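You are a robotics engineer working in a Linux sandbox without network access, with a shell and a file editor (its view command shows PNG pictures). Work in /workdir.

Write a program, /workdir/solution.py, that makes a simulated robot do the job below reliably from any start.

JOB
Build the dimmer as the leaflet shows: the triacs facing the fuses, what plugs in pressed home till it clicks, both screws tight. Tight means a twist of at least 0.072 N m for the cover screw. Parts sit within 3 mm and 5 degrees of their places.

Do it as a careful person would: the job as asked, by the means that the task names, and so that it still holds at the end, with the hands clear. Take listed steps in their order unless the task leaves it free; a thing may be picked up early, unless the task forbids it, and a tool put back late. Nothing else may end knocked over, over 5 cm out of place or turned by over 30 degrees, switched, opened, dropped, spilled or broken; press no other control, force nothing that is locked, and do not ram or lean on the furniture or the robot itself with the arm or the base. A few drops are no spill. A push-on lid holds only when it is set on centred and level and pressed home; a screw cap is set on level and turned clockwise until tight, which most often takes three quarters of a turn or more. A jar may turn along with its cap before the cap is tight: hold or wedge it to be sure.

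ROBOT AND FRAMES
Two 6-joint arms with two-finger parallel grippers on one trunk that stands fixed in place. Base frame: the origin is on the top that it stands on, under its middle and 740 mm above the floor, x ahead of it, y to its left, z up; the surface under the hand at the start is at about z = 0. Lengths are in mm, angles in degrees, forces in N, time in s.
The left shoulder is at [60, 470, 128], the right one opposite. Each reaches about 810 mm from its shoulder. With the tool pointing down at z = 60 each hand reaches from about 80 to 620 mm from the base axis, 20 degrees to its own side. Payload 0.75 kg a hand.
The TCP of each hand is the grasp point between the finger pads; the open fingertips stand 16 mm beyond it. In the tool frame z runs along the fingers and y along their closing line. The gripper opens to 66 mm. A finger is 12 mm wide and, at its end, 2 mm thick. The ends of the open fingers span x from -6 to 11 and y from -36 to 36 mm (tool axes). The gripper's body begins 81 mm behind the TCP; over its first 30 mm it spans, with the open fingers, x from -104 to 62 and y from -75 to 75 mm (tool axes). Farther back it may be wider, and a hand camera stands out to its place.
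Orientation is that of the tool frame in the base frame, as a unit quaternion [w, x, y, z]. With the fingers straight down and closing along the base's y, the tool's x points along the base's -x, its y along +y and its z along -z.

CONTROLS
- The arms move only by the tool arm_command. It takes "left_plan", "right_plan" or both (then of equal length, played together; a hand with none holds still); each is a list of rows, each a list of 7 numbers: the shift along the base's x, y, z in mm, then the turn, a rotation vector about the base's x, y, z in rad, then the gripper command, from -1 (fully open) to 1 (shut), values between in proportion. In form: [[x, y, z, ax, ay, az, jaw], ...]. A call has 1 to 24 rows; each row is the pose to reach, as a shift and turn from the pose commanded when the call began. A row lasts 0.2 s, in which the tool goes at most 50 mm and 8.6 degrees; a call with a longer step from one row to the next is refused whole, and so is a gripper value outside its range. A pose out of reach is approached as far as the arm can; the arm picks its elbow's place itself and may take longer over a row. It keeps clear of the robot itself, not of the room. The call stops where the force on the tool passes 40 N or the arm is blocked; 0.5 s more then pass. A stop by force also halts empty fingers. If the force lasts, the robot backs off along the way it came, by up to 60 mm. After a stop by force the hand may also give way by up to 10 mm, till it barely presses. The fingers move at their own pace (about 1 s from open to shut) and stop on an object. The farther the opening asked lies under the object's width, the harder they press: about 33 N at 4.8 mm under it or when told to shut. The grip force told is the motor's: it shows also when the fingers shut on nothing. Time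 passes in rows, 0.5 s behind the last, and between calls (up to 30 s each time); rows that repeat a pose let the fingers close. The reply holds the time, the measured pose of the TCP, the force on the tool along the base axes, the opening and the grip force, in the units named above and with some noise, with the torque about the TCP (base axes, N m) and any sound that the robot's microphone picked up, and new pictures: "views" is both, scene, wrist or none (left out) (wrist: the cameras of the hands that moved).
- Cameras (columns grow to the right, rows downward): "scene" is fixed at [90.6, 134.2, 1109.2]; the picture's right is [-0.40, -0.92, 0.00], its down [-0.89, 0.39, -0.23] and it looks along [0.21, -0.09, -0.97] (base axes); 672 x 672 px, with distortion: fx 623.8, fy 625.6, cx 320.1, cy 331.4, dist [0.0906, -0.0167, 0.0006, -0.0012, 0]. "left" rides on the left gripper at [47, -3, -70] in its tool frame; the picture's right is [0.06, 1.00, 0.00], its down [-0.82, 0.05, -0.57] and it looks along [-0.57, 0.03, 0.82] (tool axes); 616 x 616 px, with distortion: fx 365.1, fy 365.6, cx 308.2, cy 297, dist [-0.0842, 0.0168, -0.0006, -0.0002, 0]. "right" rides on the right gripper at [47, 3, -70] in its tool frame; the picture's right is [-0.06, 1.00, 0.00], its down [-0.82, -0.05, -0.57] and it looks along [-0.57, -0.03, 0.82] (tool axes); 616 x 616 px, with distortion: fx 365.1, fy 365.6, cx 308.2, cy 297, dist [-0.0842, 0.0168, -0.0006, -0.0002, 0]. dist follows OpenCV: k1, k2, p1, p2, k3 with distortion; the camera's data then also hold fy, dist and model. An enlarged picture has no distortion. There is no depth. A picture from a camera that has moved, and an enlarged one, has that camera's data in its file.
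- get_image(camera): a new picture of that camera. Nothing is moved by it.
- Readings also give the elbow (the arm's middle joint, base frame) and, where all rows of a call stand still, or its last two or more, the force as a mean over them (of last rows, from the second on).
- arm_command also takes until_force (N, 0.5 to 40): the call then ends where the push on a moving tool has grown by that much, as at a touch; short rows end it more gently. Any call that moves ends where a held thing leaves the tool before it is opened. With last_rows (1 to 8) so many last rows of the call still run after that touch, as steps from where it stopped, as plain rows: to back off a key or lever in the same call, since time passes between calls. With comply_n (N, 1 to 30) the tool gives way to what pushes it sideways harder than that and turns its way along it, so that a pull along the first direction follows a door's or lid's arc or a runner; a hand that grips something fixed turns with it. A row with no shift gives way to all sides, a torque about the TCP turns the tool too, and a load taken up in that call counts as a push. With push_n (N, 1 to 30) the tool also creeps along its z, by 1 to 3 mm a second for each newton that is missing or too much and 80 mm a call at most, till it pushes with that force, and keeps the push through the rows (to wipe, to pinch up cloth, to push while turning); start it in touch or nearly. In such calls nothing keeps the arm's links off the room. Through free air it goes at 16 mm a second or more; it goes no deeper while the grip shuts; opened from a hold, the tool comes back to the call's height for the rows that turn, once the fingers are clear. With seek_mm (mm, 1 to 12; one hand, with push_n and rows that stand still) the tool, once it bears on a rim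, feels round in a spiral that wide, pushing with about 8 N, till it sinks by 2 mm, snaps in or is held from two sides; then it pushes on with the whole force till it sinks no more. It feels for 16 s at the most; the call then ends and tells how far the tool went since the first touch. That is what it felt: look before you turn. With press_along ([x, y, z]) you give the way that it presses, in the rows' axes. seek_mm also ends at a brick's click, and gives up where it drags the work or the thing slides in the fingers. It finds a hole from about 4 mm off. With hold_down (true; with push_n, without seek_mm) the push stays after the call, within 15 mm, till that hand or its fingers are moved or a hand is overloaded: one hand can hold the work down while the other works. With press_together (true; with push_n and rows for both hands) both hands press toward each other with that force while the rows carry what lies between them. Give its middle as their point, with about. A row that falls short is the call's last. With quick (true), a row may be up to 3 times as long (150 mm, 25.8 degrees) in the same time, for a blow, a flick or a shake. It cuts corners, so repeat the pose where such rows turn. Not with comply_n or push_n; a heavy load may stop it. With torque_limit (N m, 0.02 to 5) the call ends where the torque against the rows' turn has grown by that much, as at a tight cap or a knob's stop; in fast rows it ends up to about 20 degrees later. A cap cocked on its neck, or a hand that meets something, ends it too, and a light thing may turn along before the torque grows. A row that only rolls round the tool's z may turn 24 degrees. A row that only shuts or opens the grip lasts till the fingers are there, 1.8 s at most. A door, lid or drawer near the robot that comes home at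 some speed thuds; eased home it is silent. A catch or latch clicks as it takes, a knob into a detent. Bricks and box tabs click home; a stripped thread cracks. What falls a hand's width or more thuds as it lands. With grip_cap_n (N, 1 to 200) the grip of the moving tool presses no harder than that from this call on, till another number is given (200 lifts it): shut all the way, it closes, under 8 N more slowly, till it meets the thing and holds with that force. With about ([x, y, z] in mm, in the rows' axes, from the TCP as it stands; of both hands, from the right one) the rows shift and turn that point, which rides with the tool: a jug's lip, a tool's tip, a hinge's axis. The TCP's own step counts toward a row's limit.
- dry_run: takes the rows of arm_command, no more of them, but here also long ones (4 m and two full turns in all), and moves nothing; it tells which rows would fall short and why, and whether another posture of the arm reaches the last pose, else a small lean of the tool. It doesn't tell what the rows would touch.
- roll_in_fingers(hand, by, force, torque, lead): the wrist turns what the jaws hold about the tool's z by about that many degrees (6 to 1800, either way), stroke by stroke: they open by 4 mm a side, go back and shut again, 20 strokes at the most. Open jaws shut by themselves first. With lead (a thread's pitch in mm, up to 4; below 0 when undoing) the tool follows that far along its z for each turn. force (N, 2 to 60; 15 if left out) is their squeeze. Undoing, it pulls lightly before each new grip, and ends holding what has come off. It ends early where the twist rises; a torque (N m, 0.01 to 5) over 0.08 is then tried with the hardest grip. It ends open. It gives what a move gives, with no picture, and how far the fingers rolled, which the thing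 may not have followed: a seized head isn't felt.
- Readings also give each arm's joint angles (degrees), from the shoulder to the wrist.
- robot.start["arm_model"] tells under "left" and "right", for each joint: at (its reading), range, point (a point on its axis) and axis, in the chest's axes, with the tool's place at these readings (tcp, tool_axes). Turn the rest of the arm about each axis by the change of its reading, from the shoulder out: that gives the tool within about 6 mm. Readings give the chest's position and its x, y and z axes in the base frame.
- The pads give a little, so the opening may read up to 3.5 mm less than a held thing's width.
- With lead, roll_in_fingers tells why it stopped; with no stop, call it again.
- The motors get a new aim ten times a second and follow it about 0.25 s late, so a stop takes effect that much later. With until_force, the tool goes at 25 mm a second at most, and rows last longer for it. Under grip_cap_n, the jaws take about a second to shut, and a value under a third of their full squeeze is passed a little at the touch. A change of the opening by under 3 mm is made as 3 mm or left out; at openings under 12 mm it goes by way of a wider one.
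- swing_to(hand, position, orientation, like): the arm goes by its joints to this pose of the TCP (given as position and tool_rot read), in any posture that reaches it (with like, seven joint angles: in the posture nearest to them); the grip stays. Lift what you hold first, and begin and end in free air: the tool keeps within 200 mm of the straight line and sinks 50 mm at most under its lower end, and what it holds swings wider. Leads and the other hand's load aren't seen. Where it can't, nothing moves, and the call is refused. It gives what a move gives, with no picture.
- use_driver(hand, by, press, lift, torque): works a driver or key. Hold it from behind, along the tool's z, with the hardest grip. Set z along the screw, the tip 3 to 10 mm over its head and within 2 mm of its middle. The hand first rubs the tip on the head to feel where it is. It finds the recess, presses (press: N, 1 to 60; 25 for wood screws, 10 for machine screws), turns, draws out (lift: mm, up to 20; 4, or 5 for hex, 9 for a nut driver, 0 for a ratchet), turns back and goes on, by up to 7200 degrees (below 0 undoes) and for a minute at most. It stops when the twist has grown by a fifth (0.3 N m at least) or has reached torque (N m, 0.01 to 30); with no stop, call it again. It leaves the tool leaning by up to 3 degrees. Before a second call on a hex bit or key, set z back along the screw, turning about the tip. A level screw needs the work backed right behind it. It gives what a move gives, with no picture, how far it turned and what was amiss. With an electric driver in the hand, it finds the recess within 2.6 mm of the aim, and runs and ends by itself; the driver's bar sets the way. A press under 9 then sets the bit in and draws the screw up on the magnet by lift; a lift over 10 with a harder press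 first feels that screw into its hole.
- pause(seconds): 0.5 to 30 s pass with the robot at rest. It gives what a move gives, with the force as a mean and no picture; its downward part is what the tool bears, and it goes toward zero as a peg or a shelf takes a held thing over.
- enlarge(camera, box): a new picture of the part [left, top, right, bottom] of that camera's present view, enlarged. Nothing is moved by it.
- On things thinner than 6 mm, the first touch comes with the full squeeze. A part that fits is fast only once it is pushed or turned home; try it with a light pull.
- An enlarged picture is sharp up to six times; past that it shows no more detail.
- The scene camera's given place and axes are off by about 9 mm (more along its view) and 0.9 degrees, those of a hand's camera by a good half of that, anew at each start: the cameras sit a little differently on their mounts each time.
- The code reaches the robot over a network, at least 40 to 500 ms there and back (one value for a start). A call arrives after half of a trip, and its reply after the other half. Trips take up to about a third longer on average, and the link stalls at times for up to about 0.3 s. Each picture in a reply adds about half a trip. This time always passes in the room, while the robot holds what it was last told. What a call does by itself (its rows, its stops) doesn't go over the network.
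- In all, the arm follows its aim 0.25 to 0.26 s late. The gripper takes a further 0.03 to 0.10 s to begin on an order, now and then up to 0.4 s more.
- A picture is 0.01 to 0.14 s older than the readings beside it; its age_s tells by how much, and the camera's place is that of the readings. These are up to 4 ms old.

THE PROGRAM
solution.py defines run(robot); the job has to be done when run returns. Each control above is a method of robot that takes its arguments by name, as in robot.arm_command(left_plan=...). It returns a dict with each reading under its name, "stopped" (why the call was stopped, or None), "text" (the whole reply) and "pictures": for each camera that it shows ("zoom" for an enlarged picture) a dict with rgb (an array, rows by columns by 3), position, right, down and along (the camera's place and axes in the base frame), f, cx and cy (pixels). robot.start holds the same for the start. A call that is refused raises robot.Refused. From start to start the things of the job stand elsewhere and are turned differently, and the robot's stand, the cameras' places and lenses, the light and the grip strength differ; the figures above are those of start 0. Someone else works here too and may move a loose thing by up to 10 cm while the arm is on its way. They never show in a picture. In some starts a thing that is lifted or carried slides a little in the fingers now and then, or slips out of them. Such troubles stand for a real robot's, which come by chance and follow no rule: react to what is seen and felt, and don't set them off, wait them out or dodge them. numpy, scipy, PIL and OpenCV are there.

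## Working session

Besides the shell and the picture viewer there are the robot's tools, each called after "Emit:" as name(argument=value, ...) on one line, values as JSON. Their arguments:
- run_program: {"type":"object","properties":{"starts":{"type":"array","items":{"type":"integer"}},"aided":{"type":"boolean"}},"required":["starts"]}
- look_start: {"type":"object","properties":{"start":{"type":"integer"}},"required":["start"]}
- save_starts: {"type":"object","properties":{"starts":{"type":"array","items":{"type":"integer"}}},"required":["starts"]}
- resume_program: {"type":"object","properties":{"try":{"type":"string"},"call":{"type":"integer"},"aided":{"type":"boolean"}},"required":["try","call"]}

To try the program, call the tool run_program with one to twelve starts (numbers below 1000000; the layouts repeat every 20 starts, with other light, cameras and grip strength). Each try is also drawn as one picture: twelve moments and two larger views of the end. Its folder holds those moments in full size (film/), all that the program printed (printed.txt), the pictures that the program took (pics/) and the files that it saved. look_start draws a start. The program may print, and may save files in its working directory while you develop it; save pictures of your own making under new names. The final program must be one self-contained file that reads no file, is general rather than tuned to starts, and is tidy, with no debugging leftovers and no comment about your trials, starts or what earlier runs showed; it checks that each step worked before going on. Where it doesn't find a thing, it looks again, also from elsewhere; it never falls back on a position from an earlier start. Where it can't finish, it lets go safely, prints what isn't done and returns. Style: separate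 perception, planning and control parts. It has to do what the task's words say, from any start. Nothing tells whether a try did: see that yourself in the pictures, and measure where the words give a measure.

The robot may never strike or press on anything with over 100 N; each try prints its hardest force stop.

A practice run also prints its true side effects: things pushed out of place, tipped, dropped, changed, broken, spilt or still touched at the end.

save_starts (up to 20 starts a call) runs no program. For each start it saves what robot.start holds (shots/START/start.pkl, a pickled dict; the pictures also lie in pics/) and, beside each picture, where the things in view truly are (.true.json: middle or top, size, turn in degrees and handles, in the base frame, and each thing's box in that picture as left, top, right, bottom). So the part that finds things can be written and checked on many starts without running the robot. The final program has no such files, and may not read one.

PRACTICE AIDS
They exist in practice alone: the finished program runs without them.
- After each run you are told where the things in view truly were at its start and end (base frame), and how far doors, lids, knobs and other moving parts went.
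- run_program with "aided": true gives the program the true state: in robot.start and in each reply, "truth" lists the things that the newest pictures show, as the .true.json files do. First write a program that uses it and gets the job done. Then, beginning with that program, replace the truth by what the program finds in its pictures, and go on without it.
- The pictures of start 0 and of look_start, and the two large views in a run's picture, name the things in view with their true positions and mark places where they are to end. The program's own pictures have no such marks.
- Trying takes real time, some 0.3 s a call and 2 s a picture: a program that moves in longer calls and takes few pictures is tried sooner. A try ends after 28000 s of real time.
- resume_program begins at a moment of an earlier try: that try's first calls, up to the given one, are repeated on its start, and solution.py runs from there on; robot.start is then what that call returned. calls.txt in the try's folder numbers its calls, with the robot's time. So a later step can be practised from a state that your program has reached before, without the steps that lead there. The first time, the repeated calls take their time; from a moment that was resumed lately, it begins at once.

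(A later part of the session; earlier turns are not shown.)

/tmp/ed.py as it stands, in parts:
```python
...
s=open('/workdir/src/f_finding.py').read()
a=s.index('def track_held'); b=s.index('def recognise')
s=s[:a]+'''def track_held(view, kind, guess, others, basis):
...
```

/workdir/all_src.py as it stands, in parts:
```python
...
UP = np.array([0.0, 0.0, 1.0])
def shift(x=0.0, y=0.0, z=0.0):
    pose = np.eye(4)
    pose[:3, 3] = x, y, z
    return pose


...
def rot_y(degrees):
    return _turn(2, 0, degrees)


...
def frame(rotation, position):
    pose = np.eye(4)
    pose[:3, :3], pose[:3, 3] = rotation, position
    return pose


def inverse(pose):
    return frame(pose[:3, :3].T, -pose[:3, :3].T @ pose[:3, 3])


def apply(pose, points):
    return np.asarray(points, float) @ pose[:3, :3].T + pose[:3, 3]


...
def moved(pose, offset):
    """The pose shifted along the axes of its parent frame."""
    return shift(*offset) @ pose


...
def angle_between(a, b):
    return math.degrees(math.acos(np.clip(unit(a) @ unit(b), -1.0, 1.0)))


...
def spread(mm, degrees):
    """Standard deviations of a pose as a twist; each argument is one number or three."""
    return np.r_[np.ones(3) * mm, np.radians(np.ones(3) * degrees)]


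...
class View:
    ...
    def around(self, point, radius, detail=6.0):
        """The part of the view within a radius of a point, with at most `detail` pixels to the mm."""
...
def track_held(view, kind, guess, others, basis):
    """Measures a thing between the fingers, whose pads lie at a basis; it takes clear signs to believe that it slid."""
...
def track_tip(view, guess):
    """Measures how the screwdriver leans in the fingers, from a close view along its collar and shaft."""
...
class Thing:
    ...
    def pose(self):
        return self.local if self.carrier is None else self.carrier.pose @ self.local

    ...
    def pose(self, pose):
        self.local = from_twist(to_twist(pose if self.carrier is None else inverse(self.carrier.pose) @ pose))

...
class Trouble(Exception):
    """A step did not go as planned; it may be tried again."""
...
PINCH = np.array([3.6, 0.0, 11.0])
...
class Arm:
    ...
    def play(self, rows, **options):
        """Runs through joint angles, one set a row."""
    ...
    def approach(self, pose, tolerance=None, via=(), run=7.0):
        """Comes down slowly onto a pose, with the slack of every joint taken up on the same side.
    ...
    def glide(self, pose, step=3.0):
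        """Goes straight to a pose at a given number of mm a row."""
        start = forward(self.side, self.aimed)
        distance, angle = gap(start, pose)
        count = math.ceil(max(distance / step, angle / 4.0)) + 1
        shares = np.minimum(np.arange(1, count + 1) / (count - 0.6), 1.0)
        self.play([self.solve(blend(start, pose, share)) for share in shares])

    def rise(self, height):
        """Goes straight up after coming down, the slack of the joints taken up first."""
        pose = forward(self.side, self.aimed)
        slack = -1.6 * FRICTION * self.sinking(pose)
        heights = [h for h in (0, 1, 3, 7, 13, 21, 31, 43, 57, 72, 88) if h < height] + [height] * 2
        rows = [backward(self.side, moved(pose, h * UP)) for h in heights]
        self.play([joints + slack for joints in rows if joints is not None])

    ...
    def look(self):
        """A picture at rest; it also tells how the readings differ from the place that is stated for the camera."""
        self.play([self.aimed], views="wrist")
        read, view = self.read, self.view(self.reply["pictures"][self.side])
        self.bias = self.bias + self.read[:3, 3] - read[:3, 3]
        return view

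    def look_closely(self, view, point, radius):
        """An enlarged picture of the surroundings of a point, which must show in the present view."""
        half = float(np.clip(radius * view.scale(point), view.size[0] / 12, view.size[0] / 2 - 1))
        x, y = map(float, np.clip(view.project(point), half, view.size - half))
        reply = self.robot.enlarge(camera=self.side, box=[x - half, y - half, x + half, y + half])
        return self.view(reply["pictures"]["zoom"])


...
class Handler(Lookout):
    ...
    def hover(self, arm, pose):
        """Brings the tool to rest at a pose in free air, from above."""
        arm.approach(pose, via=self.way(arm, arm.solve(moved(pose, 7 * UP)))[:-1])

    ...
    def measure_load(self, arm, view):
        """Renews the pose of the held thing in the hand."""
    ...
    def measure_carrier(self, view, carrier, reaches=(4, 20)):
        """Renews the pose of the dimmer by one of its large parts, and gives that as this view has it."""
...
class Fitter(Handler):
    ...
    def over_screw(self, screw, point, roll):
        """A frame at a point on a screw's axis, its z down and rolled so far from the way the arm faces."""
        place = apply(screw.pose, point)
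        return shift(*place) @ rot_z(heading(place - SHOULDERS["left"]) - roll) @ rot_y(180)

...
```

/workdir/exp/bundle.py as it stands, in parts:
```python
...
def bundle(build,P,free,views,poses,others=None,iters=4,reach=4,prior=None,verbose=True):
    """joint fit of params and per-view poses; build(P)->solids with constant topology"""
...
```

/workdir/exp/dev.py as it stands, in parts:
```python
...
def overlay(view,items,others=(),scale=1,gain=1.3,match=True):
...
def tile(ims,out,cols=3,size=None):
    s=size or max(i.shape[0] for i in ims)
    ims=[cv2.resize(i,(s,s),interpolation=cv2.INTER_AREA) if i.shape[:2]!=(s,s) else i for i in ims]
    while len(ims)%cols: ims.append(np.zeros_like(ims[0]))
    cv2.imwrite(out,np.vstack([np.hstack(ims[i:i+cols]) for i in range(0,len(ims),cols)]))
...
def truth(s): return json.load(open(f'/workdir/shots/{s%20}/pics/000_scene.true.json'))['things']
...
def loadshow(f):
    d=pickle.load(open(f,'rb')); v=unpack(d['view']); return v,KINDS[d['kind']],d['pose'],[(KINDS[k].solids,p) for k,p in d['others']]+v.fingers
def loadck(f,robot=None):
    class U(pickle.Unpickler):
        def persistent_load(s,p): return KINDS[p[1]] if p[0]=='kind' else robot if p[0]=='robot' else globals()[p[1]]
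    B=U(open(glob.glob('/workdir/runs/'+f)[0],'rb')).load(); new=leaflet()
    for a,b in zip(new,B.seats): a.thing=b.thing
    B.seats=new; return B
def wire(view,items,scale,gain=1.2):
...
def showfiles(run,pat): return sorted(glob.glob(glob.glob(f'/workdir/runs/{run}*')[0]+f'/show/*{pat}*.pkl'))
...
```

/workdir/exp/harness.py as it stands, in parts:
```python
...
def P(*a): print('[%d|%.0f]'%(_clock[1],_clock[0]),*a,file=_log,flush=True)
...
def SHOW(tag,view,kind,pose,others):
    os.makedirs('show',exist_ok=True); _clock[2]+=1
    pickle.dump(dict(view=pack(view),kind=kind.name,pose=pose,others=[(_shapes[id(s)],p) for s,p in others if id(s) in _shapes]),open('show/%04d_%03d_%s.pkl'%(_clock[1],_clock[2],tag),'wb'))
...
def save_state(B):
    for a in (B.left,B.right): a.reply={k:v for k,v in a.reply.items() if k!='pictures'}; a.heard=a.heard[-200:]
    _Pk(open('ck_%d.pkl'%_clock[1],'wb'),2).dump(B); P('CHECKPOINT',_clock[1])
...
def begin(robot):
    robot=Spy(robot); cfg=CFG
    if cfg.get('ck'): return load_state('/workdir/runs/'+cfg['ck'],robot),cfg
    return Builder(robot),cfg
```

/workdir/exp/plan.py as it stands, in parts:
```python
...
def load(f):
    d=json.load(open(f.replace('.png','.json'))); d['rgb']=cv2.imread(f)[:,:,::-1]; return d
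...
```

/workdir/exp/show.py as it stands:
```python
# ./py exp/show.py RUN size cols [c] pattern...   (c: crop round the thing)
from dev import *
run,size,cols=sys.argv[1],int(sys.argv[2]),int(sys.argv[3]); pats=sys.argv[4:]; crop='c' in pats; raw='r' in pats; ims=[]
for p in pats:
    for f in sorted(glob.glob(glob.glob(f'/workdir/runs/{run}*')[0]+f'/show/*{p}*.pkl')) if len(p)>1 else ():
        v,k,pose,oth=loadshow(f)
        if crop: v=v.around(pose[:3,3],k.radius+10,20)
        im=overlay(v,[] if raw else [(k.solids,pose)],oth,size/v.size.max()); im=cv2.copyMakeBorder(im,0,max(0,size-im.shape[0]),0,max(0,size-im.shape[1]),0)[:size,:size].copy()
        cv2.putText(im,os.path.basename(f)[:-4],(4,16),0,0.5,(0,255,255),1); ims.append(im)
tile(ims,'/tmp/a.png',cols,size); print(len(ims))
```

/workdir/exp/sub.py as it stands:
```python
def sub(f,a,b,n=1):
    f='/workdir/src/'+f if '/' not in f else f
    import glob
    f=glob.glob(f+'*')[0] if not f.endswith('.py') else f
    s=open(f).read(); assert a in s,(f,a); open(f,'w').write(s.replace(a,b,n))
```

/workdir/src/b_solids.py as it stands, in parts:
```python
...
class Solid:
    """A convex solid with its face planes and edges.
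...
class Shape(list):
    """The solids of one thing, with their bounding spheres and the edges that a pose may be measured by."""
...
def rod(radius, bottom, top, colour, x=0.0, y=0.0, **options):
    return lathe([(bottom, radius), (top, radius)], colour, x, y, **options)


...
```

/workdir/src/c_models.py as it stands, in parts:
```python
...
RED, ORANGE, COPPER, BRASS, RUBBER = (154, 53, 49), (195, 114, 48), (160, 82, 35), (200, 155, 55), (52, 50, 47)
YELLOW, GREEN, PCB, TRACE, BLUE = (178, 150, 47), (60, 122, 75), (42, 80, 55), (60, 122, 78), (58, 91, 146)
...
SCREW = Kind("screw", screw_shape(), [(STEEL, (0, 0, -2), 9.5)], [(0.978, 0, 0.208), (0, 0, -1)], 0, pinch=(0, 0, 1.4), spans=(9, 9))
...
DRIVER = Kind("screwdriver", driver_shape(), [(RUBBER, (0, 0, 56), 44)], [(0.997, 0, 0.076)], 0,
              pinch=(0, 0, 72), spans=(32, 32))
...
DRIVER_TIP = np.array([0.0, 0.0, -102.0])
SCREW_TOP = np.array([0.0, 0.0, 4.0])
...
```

View /tmp/a.png

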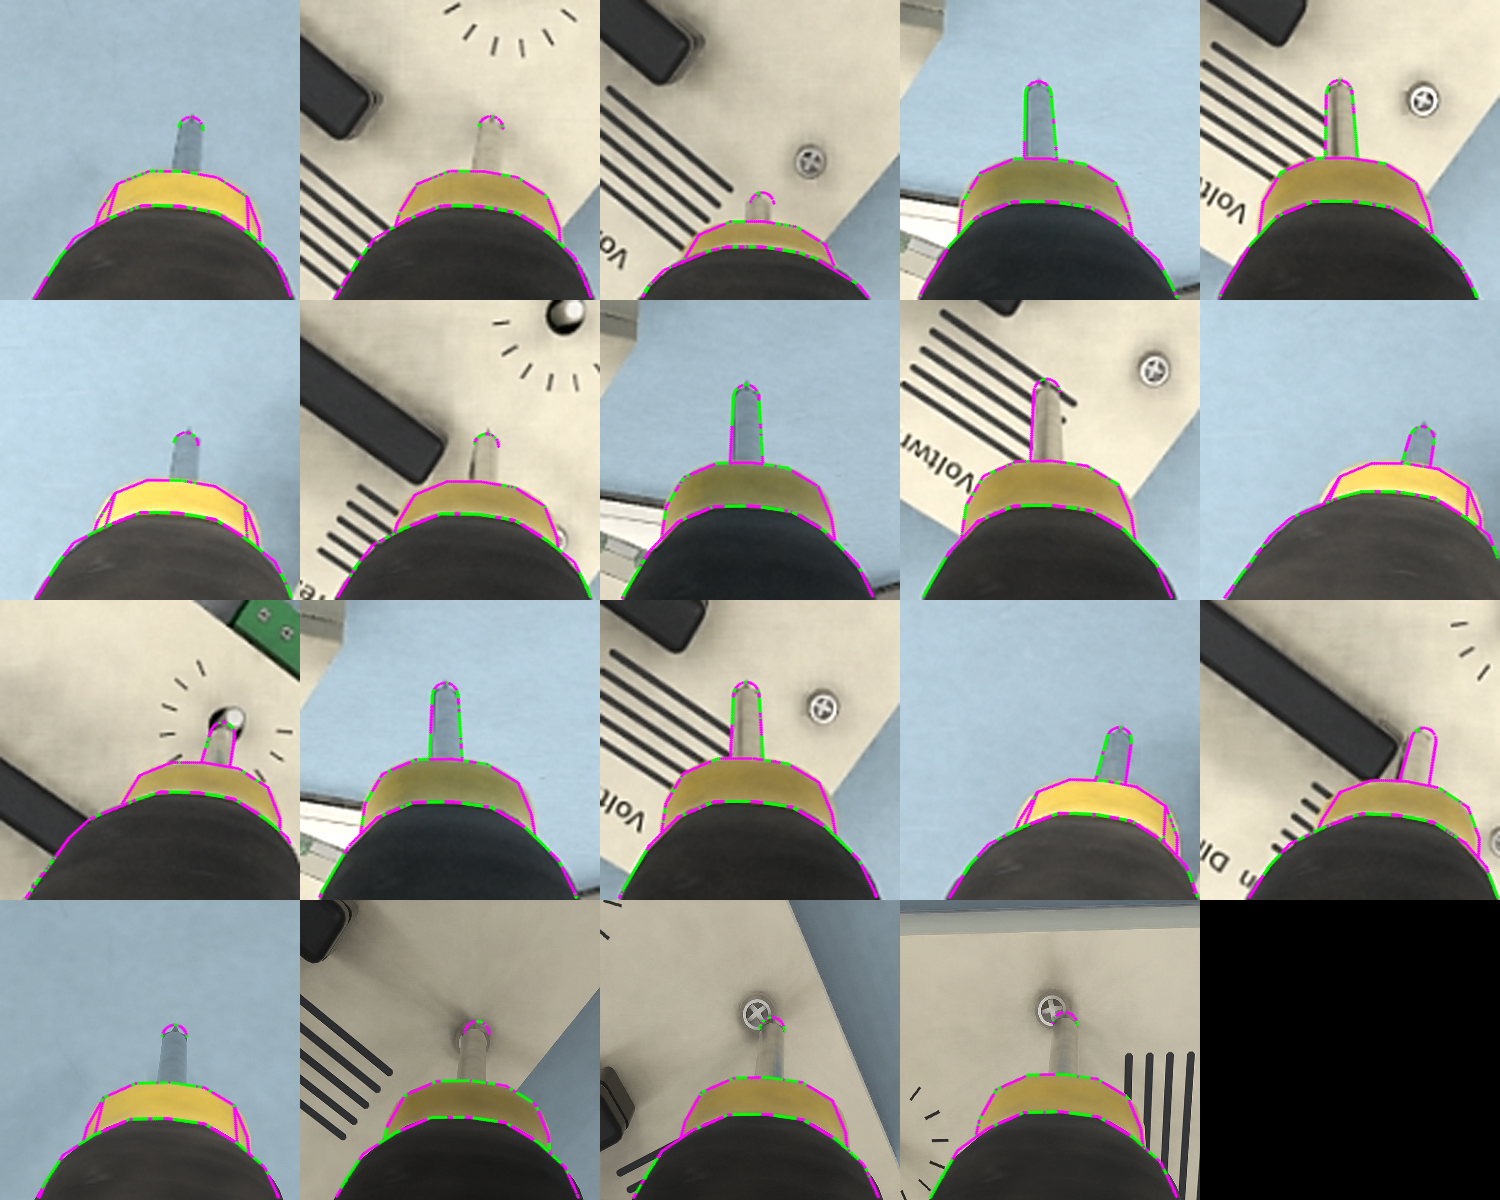

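```bash
cd /workdir && cat > /tmp/e.py <<'E'
from sub import sub
sub('j_','''    def approach(self, pose, tolerance=None, via=(), run=7.0):''','''    def approach(self, pose, tolerance=None, via=(), point=(0, 0, 0)):''')
sub('j_','''moved(pose, run * UP)''','''moved(pose, 7 * UP)''')
sub('j_','''miss = self.pose[:3, 3] - pose[:3, 3]''','''miss = apply(self.pose, point) - apply(pose, point)''')
sub('j_','''P('    app', self.pose[:3, 3] - pose[:3, 3], self''','''P('    app', miss, self''')
sub('m_','''    def take_driver(self, near):''','''    def measure_tip(self, arm, view):
        """Renews the pose of the screwdriver in the hand, and gives its tip in the tool's frame."""
        self.measure_load(arm, view)
        front = apply(arm.load.pose, (0, 0, -65))
        fit = track_tip(arm.look_closely(view, front, 35).around(front, 35, 4.0), arm.load.pose)
        P('  tip', round(fit.quality, 2), apply(inverse(arm.pose) @ arm.load.pose, DRIVER_TIP), apply(inverse(arm.pose) @ fit.pose, DRIVER_TIP)) #dev
        if fit.quality < 0.3:
            raise Trouble("the screwdriver's tip is not to be seen")
        arm.load.pose = fit.pose
        return apply(arm.load.local, DRIVER_TIP)

    def take_driver(self, near):''')
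E
./py /tmp/e.py; grep -n "run=" src/*.py; cat > exp/x_tip.py <<'E'
def yaw(arm):
    t=arm.reply.get('truth')
    t=t['things'] if isinstance(t,dict) else t
    return [(x.get('middle'),x.get('turn',x.get('turned'))) for x in t or [] if x['name'] in('cover screw','cross screwdriver')]
def run(robot):
    try:
        B=begin(robot)[0]; arm=B.left; driver=arm.load
        def snap(tag):
            v=arm.look(); z=arm.look_closely(v,apply(arm.pose,(3.6,0,165)),25)
            SHOW(tag+'z',z,DRIVER,driver.pose,[]); P('   truth',yaw(arm)); return v
        screws=[s.thing for s in B.seats if s.kind is SCREW]
        tip=B.measure_tip(arm,arm.look()); P(arm.reply.get('truth'))
        for screw in screws[:1]:
            B.hover(arm,B.over_screw(screw,SCREW_TOP+14*UP,-65)@shift(*-tip))
            v=snap('a'); tip=B.measure_tip(arm,v); B.measure_carrier(v,screw.carrier)
            tool=B.over_screw(screw,SCREW_TOP,-65)@shift(*-tip)
            arm.approach(moved(tool,5*UP),0.7,point=tip); snap('b')
            for h in (2,0,-2,-4,-6):
                arm.glide(moved(tool,h*UP),1.0); P('  low',h,apply(inverse(tool)@arm.pose,tip)-tip,arm.force)
            v=snap('c'); tip=B.measure_tip(arm,v); P('  tip at',apply(arm.pose,tip)-apply(screw.pose,SCREW_TOP))
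            save_state(B)
            q=arm.aimed
            for k in range(1,14):
                arm.play([q+(0,0,0,0,0,10*k-5),q+(0,0,0,0,0,10*k)],views='wrist')
                P('  roll',10*k,arm.joints-q,arm.force,arm.reply['left_moment'],round(arm.pose[2,3]-tool[2,3],2),yaw(arm))
            v=snap('d'); tip=B.measure_tip(arm,v); P('  tip at',apply(arm.pose,tip)-apply(screw.pose,SCREW_TOP))
            arm.rise(20); snap('e')
    except Exception: P(traceback.format_exc())
E
./res 047_start0 724 "" x_tip
```

```text
(no output)
```

Emit:
resume_program(try="047_start0", call=724, aided=true)

```text
start 0: the program ran to its end; ended at 1750 s after 40 calls; force stops 0; side effects: dim driver is still touched; picture: runs/048_start0/film.png
truly, at the start (base frame, mm): dimmer board middle [445.0, -14.0, 31.0], turned 86.0 degrees; ring choke middle [222.0, 264.0, 7.0], turned -60.0 degrees; ring choke middle [210.0, 330.0, 7.0], turned -109.0 degrees; dimmer cover middle [462.0, 466.0, 41.0], turned -88.0 degrees; cartridge fuse middle [310.0, 454.0, 11.0], turned -84.0 degrees; triac module middle [217.0, 506.0, 9.0], turned -43.0 degrees; yellow capacitor middle [203.0, 120.0, 6.0], turned 137.0 degrees; terminal block middle [150.0, 230.0, 7.0], turned 82.0 degrees; black knob middle [282.0, -33.0, 9.0], turned 52.0 degrees; cover screw middle [398.0, 347.0, 3.0], turned 127.0 degrees; cartridge fuse middle [354.0, 459.0, 11.0], turned -84.0 degrees; triac module middle [329.0, 383.0, 9.0], turned -122.0 degrees; yellow capacitor middle [495.0, 327.0, 6.0], turned -44.0 degrees; terminal block middle [126.0, 61.0, 7.0], turned -120.0 degrees; black knob middle [299.0, 58.0, 9.0], turned -83.0 degrees; cover screw middle [484.0, 275.0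, 3.0], turned 21.0 degrees
truly, at the end (base frame, mm): dimmer board middle [369.0, 213.0, 51.0], turned -90.0 degrees; dimmer cover middle [370.0, 212.0, 53.0], turned -90.0 degrees; terminal block middle [283.0, 261.0, 25.0], turned -90.0 degrees; black knob middle [282.0, -33.0, 9.0], turned 52.0 degrees; cover screw middle [370.0, 133.0, 57.0], turned -123.0 degrees; terminal block middle [283.0, 167.0, 21.0], turned 90.0 degrees; black knob middle [299.0, 58.0, 9.0], turned -83.0 degrees; cover screw middle [370.0, 292.0, 65.0], turned -178.0 degrees; cross screwdriver middle [373.0, 290.0, 173.0], turned -123.0 degrees; dimmer chassis middle [356.0, 214.0, 33.0], turned -90.0 degrees; triac test rig middle [375.0, -500.0, 30.0], turned -90.0 degrees; screw rack middle [497.0, 215.0, 6.0], turned -90.0 degrees; fuse rest middle [331.0, 458.0, 5.0], turned -83.0 degrees; green plug middle [280.0, -343.0, 6.0], turned -90.0 degrees; green lead middle [378.0, -324.0, 3.0]; green plug middle [280.0, -305.0, 6.0], turned -90.0 degrees
```

```bash
cd /workdir && cut -c1-400 runs/048*/log.txt | sed -E 's/ +/ /g; s/\[ /[/g; s/ \]/]/g'; ./py exp/show.py 048 300 5 r z.pk az bz cz dz ez
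```

```text
[725|1692] held screwdriver 0.8 225 [0.77 -0.45 -0.41 1.38 0.23 0.01] 31.2
[726|1692] tip 0.69 [3. 6.69 184.38] [2.75 6.38 184.18]
[726|1692] [{'name': 'dimmer board', 'centre': [369.0, 215.0, 47.0], 'size': [178.0, 126.0, 62.0], 'yaw': -90.0, 'tilt': 0, 'foot_top_z': [16.0, 78.0]}, {'name': 'dimmer cover', 'centre': [370.0, 215.0, 48.0], 'size': [196.0, 144.0, 81.0], 'yaw': -90.0, 'tilt': 0, 'foot_top_z': [8.0, 89.0]}, {'name': 'terminal block', 'centre': [283.0, 262.0, 19.0], 'size': [30.0, 14.0, 21.0], 'yaw': -90.0, 'tilt'
[728|1700] app [2.29 -2.78 -9.03] [0.41 1.71 -0.32 -1.1 0.41 0.33]
[730|1701] truth [(None, None), (None, None)]
[730|1701] held screwdriver 0.81 220 [-0.11 0. 0.04 0.13 0.08 -0.] 31.2
[731|1701] tip 0.68 [2.88 6. 184.24] [3.69 6.61 184.13]
[731|1701] carrier cover 0.96 829 [0.47 -0.35 0.01 -0.37 0.04 -0.06]
[732|1706] app [1.08 -0.19 0.9] [-0.06 0.09 -0.29 0.12 0.1 -0.05]
[733|1708] app [0.19 -0.7 0.46] [-0.02 0.19 -0.31 -0.05 0.18 0.08]
[734|1711] app [0.89 0.96 0.6] [0.09 -0.06 -0.04 0.11 0.01 -0.05]
[735|1714] app [-1.05 -0.41 -0.43] [-0.17 0.06 0.01 0.03 0.08 -0.29]
[737|1715] truth [(None, None), (None, None)]
[738|1717] low 2 [0.62 0.2 -3.99] [5.8 -3.9 3.]
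[739|1719] low 0 [0.47 -0.14 -4.11] [5.7 -3. 5.4]
[740|1720] low -2 [0.33 0.57 -3.75] [3.3 -1.9 8.9]
[741|1722] low -4 [0.16 0.17 -3.71] [2. -0.8 10.8]
[742|1723] low -6 [-0.55 0.03 -3.93] [1.1 -1.2 12.8]
[744|1724] truth [(None, None), (None, None)]
[744|1724] held screwdriver 0.81 232 [0.18 0.23 0.1 0.27 0.01 0.] 31.2
[745|1724] tip 0.75 [3.91 6. 184.26] [4.57 6.39 184.13]
[745|1724] tip at [0.45 0.01 3.49]
[745|1724] CHECKPOINT 745
[746|1727] roll 10 [0.2 -1.45 -0.08 -0.06 0.21 10.05] [0.7 -0.9 10.2] [0.3, 0.5, 0.05] 3.42 [(None, None), (None, None), (None, None)]
[747|1728] roll 20 [0.29 -1.49 0.12 -0.33 0.07 20.01] [-0.1 0.3 6.7] [0.27, 0.43, 0.04] 2.66 [(None, None), (None, None), (None, None)]
[748|1730] roll 30 [0.45 -1.45 0.12 -0.61 0.06 30.27] [-1.6 0.6 4.] [0.33, 0.37, 0.02] 2.39 [(None, None), (None, None), (None, None)]
[749|1731] roll 40 [0.6 -1.42 0.12 -0.85 0.1 40.16] [-1.3 1. 3.8] [0.25, 0.22, 0.07] 2.22 [(None, None), (None, None), (None, None)]
[750|1732] roll 50 [0.91 -1.11 -0.22 -1.32 0.47 50.72] [-5. 2.7 2.1] [-0.03, -0.17, 0.0] 2.12 [(None, None), (None, None), (None, None)]
[751|1734] roll 60 [1.02 -1.09 -0.22 -1.58 0.42 60.86] [-3.6 1.3 1.3] [-0.12, -0.25, 0.02] 2.04 [(None, None), (None, None), (None, None)]
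[752|1735] roll 70 [1.18 -0.88 -0.46 -1.91 0.78 70.81] [-4.2 1.6 1.5] [-0.15, -0.2, 0.01] 2.01 [(None, None), (None, None), (None, None)]
[753|1737] roll 80 [1.13 -0.78 -0.54 -1.92 0.92 80.91] [-4.6 1.4 1.] [-0.13, -0.24, 0.02] 1.83 [(None, None), (None, None), (None, None)]
[754|1738] roll 90 [1.18 -0.46 -0.92 -2.14 1.45 90.9] [-3.5 1.6 2.2] [-0.26, -0.13, -0.01] 1.81 [(None, None), (None, None)]
[755|1739] roll 100 [1.02 -0.22 -1.24 -2.06 1.9 100.83] [-3.1 0.6 5.] [0.02, 0.16, 0.01] 2.04 [(None, None), (None, None)]
[756|1741] roll 110 [1.14 0.2 -1.55 -2.22 2.39 111.05] [-4.5 2. -3.7] [-0.41, -0.18, 0.03] 1.03 [(None, None), (None, None)]
[757|1742] roll 120 [1.08 0.25 -1.63 -2.13 2.65 119.69] [-5.1 0.9 -1.6] [-0.33, 0.02, 0.2] 1.15 [(None, None), (None, None)]
[758|1744] roll 130 [1.12 0.31 -1.67 -1.76 2.87 128.34] [-4.7 1.5 -1.1] [-0.18, -0.08, 0.45] 0.94 [(None, None), (None, None)]
[760|1745] truth [(None, None), (None, None)]
[760|1745] held screwdriver 0.83 235 [0.02 0.05 0.04 0.76 0.56 -0.02] 31.0
[761|1745] tip 0.75 [6.28 4.14 184.22] [7.48 4.28 184.14]
[761|1745] tip at [0.85 3.17 0.93]
[764|1749] truth [(None, None), (None, None)]
5
```

View /tmp/a.png

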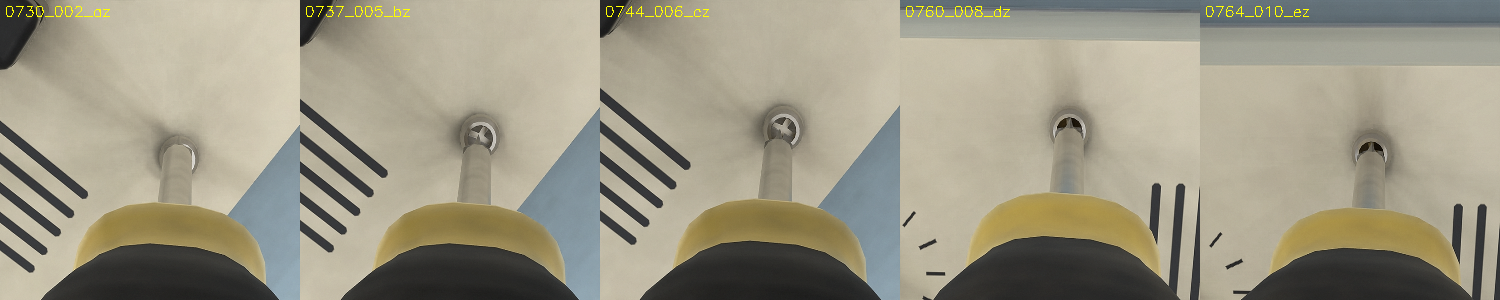

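```bash
cd /workdir && grep -o "{'name': 'cross screwdriver'[^}]*}" runs/048*/log.txt | head -2; grep -o "{'name': 'cover screw'[^}]*}" runs/048*/log.txt | head; cat > /tmp/t.py <<'E'
from dev import *
B=loadck('048_start0/ck_745.pkl'); screw=[s.thing for s in B.seats if s.kind is SCREW][0]
ims=[]
for f in showfiles('048','z'):
    v,k,pose,oth=loadshow(f)
    if '744' in f: pose=B.left.load.pose
    ims.append(wire(v,[(SCREW.solids[:1]+SCREW.solids[2:],screw.pose),(DRIVER.solids[:2],pose)],750/616))
    print(apply(pose,DRIVER_TIP),apply(screw.pose,SCREW_TOP))
tile(ims[:4],'/tmp/a.png',2)
E
./py /tmp/t.py
```

```text
{'name': 'cross screwdriver', 'centre': [201.0, 271.0, 77.0], 'size': [204.0, 34.0, 31.0], 'yaw': -101.0, 'tilt': 145, 'foot_top_z': [5.0, 149.0], 'handles': [[210.0, 317.0, 109.0]]}
{'name': 'cover screw', 'centre': [370.0, 135.0, 57.0], 'size': [9.0, 9.0, 16.0], 'yaw': -123.0, 'tilt': 0, 'foot_top_z': [49.0, 65.0]}
{'name': 'cover screw', 'centre': [370.0, 295.0, 57.0], 'size': [9.0, 9.0, 16.0], 'yaw': -169.0, 'tilt': 0, 'foot_top_z': [49.0, 65.0]}
[357.75 287.34  69.97] [361.24 289.95  63.98]
[360.36 289.73  68.77] [361.24 289.95  63.98]
[361.69 289.96  67.48] [361.24 289.95  63.98]
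[364.04 290.06  64.89] [361.24 289.95  63.98]
[361.9  294.93  73.09] [361.24 289.95  63.98]
```

View /tmp/a.png

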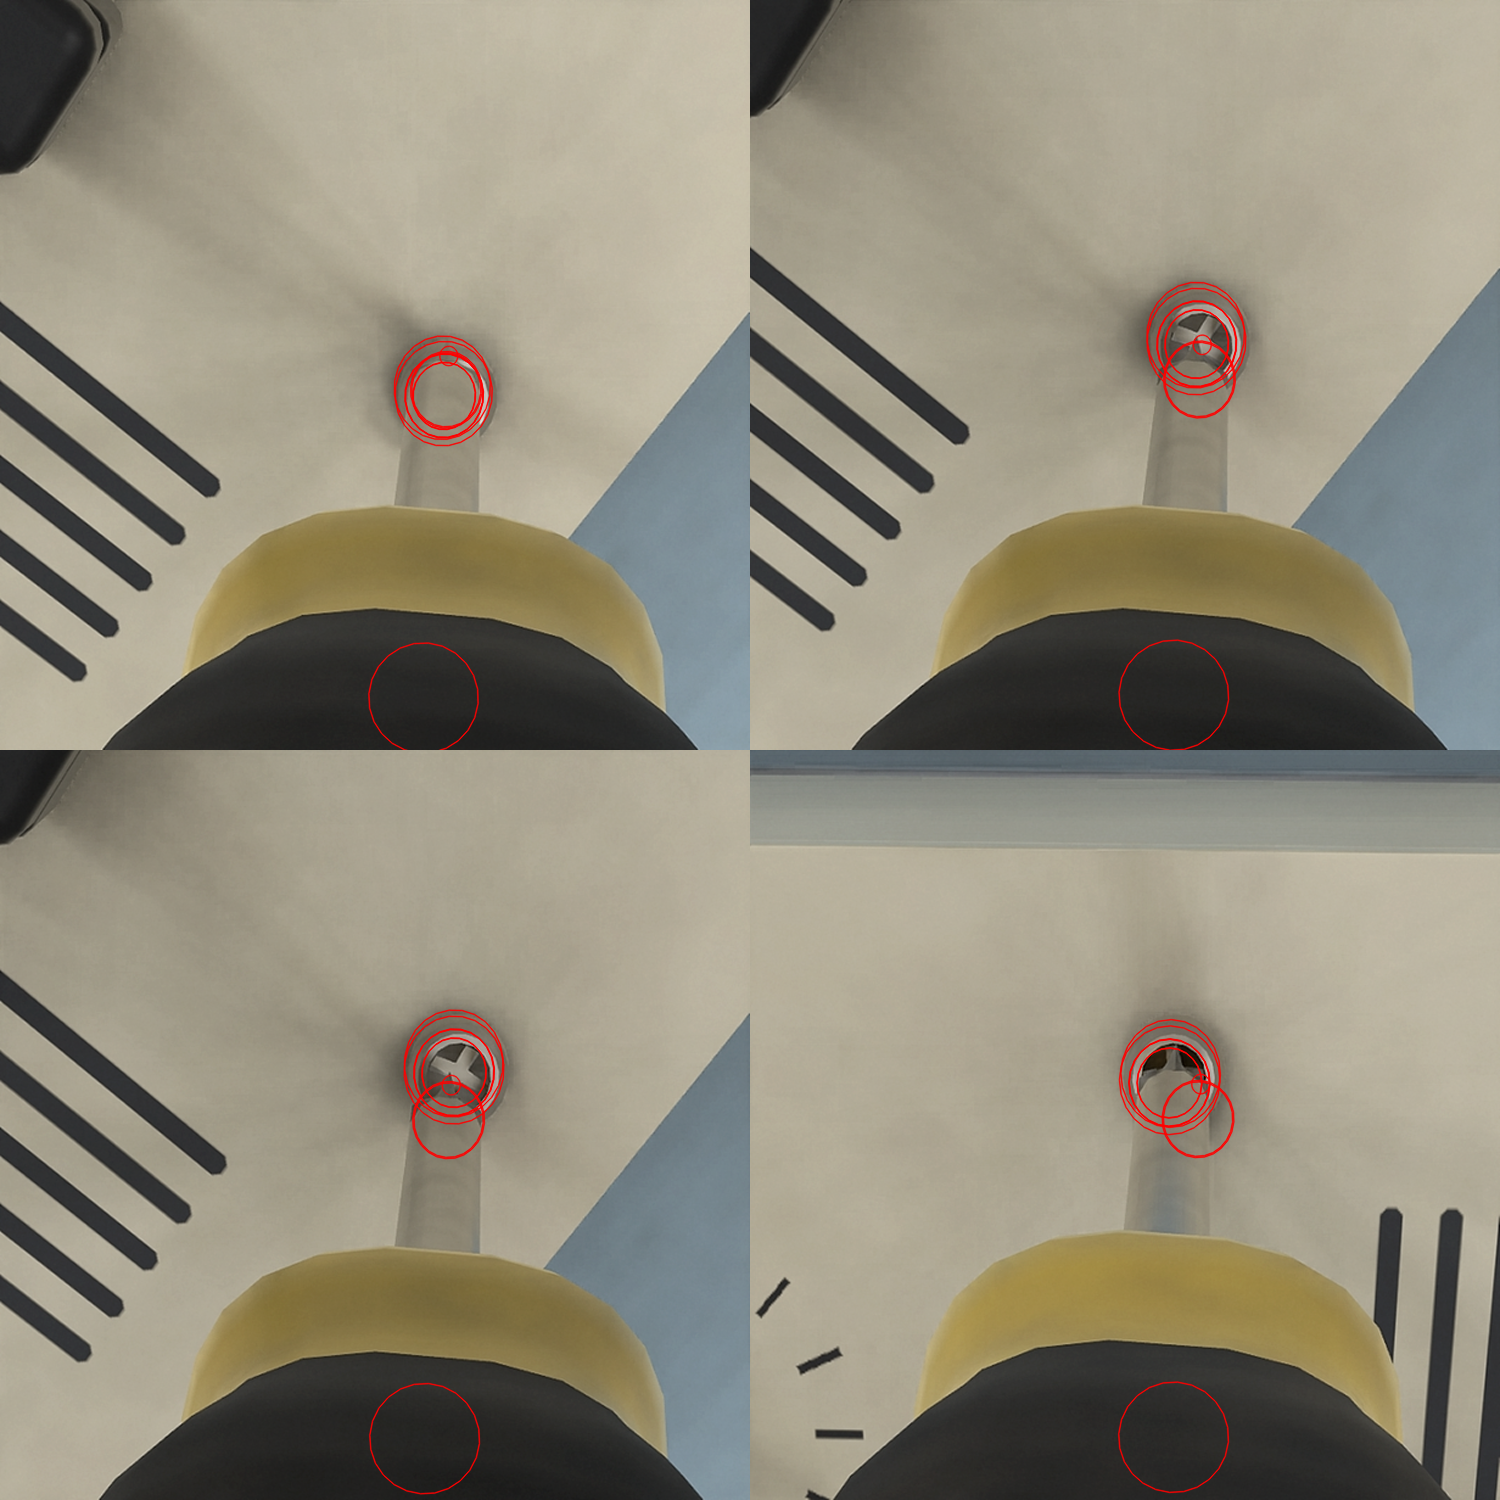

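```bash
cd /workdir && cat > /tmp/t.py <<'E'
from dev import *
for f in showfiles('047','0736*bw')+showfiles('048','0725*held')+showfiles('048','0760*held'):
    v,k,pose,oth=loadshow(f); tool=v.fingers[0][1]; basis=tool@shift(*PINCH)
    ref=basis@shift(0,0,174)@rot_y(180)@shift(*-DRIVER_TIP)
    f1=track_held(v,DRIVER,ref,oth,basis); print(f1.quality,f1.pose[:3,3],apply(f1.pose,DRIVER_TIP),angle_between(f1.pose[:3,2],UP))
print([t for t in truth(0) if 'driver' in t['name']])
print(DRIVER.rests)
E
./py /tmp/t.py; ls runs/048_start0/pics | head -50 | tr '\n' ' '
```

```text
0.8507462686567164 [361.87 290.35 169.64] [364.73 290.1   67.69] 1.609751629627858
0.7985865724381626 [192.77 267.84  82.95] [174.52 182.21  30.62] 59.13065489910163
0.8731884057971014 [363.28 292.83 166.7 ] [361.76 292.08  64.72] 0.9521081899350843
[]
[array([[ 0.08,  0.  , -1.  ,  0.  ],
       [ 0.  ,  1.  ,  0.  ,  0.  ],
       [ 1.  ,  0.  ,  0.08, 10.76],
       [ 0.  ,  0.  ,  0.  ,  1.  ]])]
794_zoom.json 794_zoom.png 795_left.json 795_left.png 796_zoom.json 796_zoom.png 799_left.json 799_left.png 800_zoom.json 800_zoom.png 801_zoom.json 801_zoom.png 806_left.json 806_left.png 807_zoom.json 807_zoom.png 813_left.json 813_left.png 814_zoom.json 814_zoom.png 815_zoom.json 815_zoom.png 817_left.json 817_left.png 818_left.json 818_left.png 819_left.json 819_left.png 820_left.json 820_left.png 821_left.json 821_left.png 822_left.json 822_left.png 823_left.json 823_left.png 824_left.json 824_left.png 825_left.json 825_left.png 826_left.json 826_left.png 827_left.json 827_left.png 828_left.json 828_left.png 829_left.json 829_left.png 830_left.json 830_left.png 
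```

```bash
cd /workdir && cat > exp/t_drv4.py <<'E'
from dev import *
import dev
src=open('/workdir/exp/bundle.py').read().split('def socket')[0]
exec(src)
def sq(levels,colour,n,ax=1.0):
    t=np.arange(16)*np.pi/8; c,s=np.cos(t),np.sin(t); k=(np.abs(c)**n+np.abs(s)**n)**(-1/n)
    return Solid([(ax*r*k[i]*c[i],r*k[i]*s[i],z) for z,r in levels for i in range(16)],colour)
P0=dict(n=2.68,nc=2.5,ax=0.95,r0=5.6,r2=10.2,r3=12.6,r4=12.1,z4=27,z3=10.5,r6=15,r7=15.7,r8=16,z8=87,r9=15.8,r10=14.8,r11=11.7,z12=102,r12=4.6,z0=2,zs=-84,rs=3)
def build(P):
    f=lambda lv,c,n=P['n']: sq(lv,c,n,P['ax'])
    return Shape([rod(P['rs'],P['zs'],2,(75,80,85)),
      f([(P['z0'],P['r0']),(5.6,P['r2']),(P['z3'],P['r3']),(P['z4'],P['r4'])],YELLOW,P['nc']),
      f([(P['z4'],P['r4']),(44,P['r6']),(54,P['r7']),(P['z8'],P['r8'])],RUBBER),
      f([(P['z8'],P['r8']),(92,P['r9']),(96.5,P['r10']),(100,P['r11']),(P['z12'],P['r12'])],YELLOW)])
fs=[f for f in showfiles('046','') if ('held' in f or 'measure' in f) and int(os.path.basename(f)[:4]) in (712,722,841,846,852,855,869,880,896,902,908,936,959,965)]+showfiles('047','w')
V,Ps,O=[],[],[]
S=build(P0)
for f in fs:
    v,k,pose,oth=loadshow(f)
    if 'measure' not in f:
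        basis=v.fingers[0][1]@shift(*PINCH)
        if abs((inverse(basis)@pose)[2,2])>0.9: pose=track_held(v,DRIVER,basis@shift(0,0,174)@rot_y(180)@shift(*-DRIVER_TIP),oth,basis).pose
        c=apply(pose,(0,0,80)); pose=moved(pose,0.03*(c-v.pose[:3,3]))
    V.append(v);Ps.append(pose);O.append(oth)
P,Ps=bundle(build,P0,[k for k in P0 if k not in('z12','r8','r0','z0')],V,Ps,O,iters=8,reach=5,prior=spread(3,3))
S=build(P)
for f,v,p in zip(fs,V,Ps): print(os.path.basename(f), apply(inverse(v.fingers[0][1])@p,[[0,0,72],[0,0,-102]]).ravel(), p[2,3])
ims=[overlay(loadshow(f)[0],[(S,p)],(),750/616) for f,p in zip(showfiles('047','z'),Ps[-4:])]
tile(ims,'/tmp/a.png',2)
E
./py exp/t_drv4.py
```

```text
q [0.75 0.87 0.81 0.73 0.82 0.78 0.81 0.85 0.77 0.72 0.82 0.86 0.73 0.81 0.82 0.79 0.81 0.83]
{'n': (2.53, 0.03), 'nc': (2.79, 0.12), 'ax': (0.96, 0.01), 'r2': (10.75, 0.57), 'r3': (12.29, 0.18), 'r4': (11.99, 0.13), 'z4': (26.97, 0.39), 'z3': (9.18, 0.81), 'r6': (15.14, 0.12), 'r7': (15.63, 0.08), 'z8': (86.52, 0.21), 'r9': (15.76, 0.07), 'r10': (14.57, 0.09), 'r11': (11.29, 0.18), 'r12': (5.99, 0.81), 'zs': (-84.43, 4.12), 'rs': (3.18, 0.14)}
0712_032_measure.pkl [ 31.79  -0.61  40.73 -83.82  -0.33 170.76] 11.818364562371352
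0722_034_held.pkl [  4.67  -0.    12.93   4.48  10.44 186.62] 81.7276802396466
0841_057_measure.pkl [-29.57  -2.57  50.6   98.96  -4.84 167.87] 14.66777013390629
0846_058_held.pkl [  3.97  -0.14  11.07 131.12   0.61 129.85] 27.168383032600513
0852_059_held.pkl [  3.83  -0.13   8.78  13.55  -4.01 182.47] 82.9365226784804
0855_060_held.pkl [  3.86  -0.11   8.93  13.81  -3.73 182.61] 188.06291277896122
0869_065_measure.pkl [ 36.07   3.4   39.98 -77.97  -1.08 171.32] 11.967248387280389
0880_067_held.pkl [  4.82  -0.08  11.97   1.29   9.34 185.68] 81.78023596589338
0896_073_measure.pkl [-21.04  -3.64  43.27 107.27  -7.89 160.72] 14.404474139182911
0902_074_held.pkl [  3.53  -0.12  11.33 130.66   0.51 130.12] 26.76898744705934
0908_075_held.pkl [  3.16  -0.16   9.22  12.91  -1.92 182.94] 82.5134493870978
0936_083_held.pkl [  7.07   0.1   15.24   3.15  18.85 188.18] 83.401430830254
0959_091_held.pkl [  3.82  -0.18  10.41 120.54  -1.85 139.45] 26.982948315598478
0965_092_held.pkl [  4.09  -0.14   8.31  13.1   -2.31 182.06] 82.10722713302671
0724_005_aw.pkl [  4.33  -0.06  11.27   2.81   6.4  185.14] 81.7210495111142
0728_007_bw.pkl [  4.36  -0.04  11.21   3.44   6.48 185.09] 169.0751521219535
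0732_009_bw.pkl [  4.37  -0.12  11.28   4.96   5.53 185.19] 168.77817466654818
0736_011_bw.pkl [  4.38  -0.15  11.16   6.26   3.48 185.11] 168.91378958334033
```

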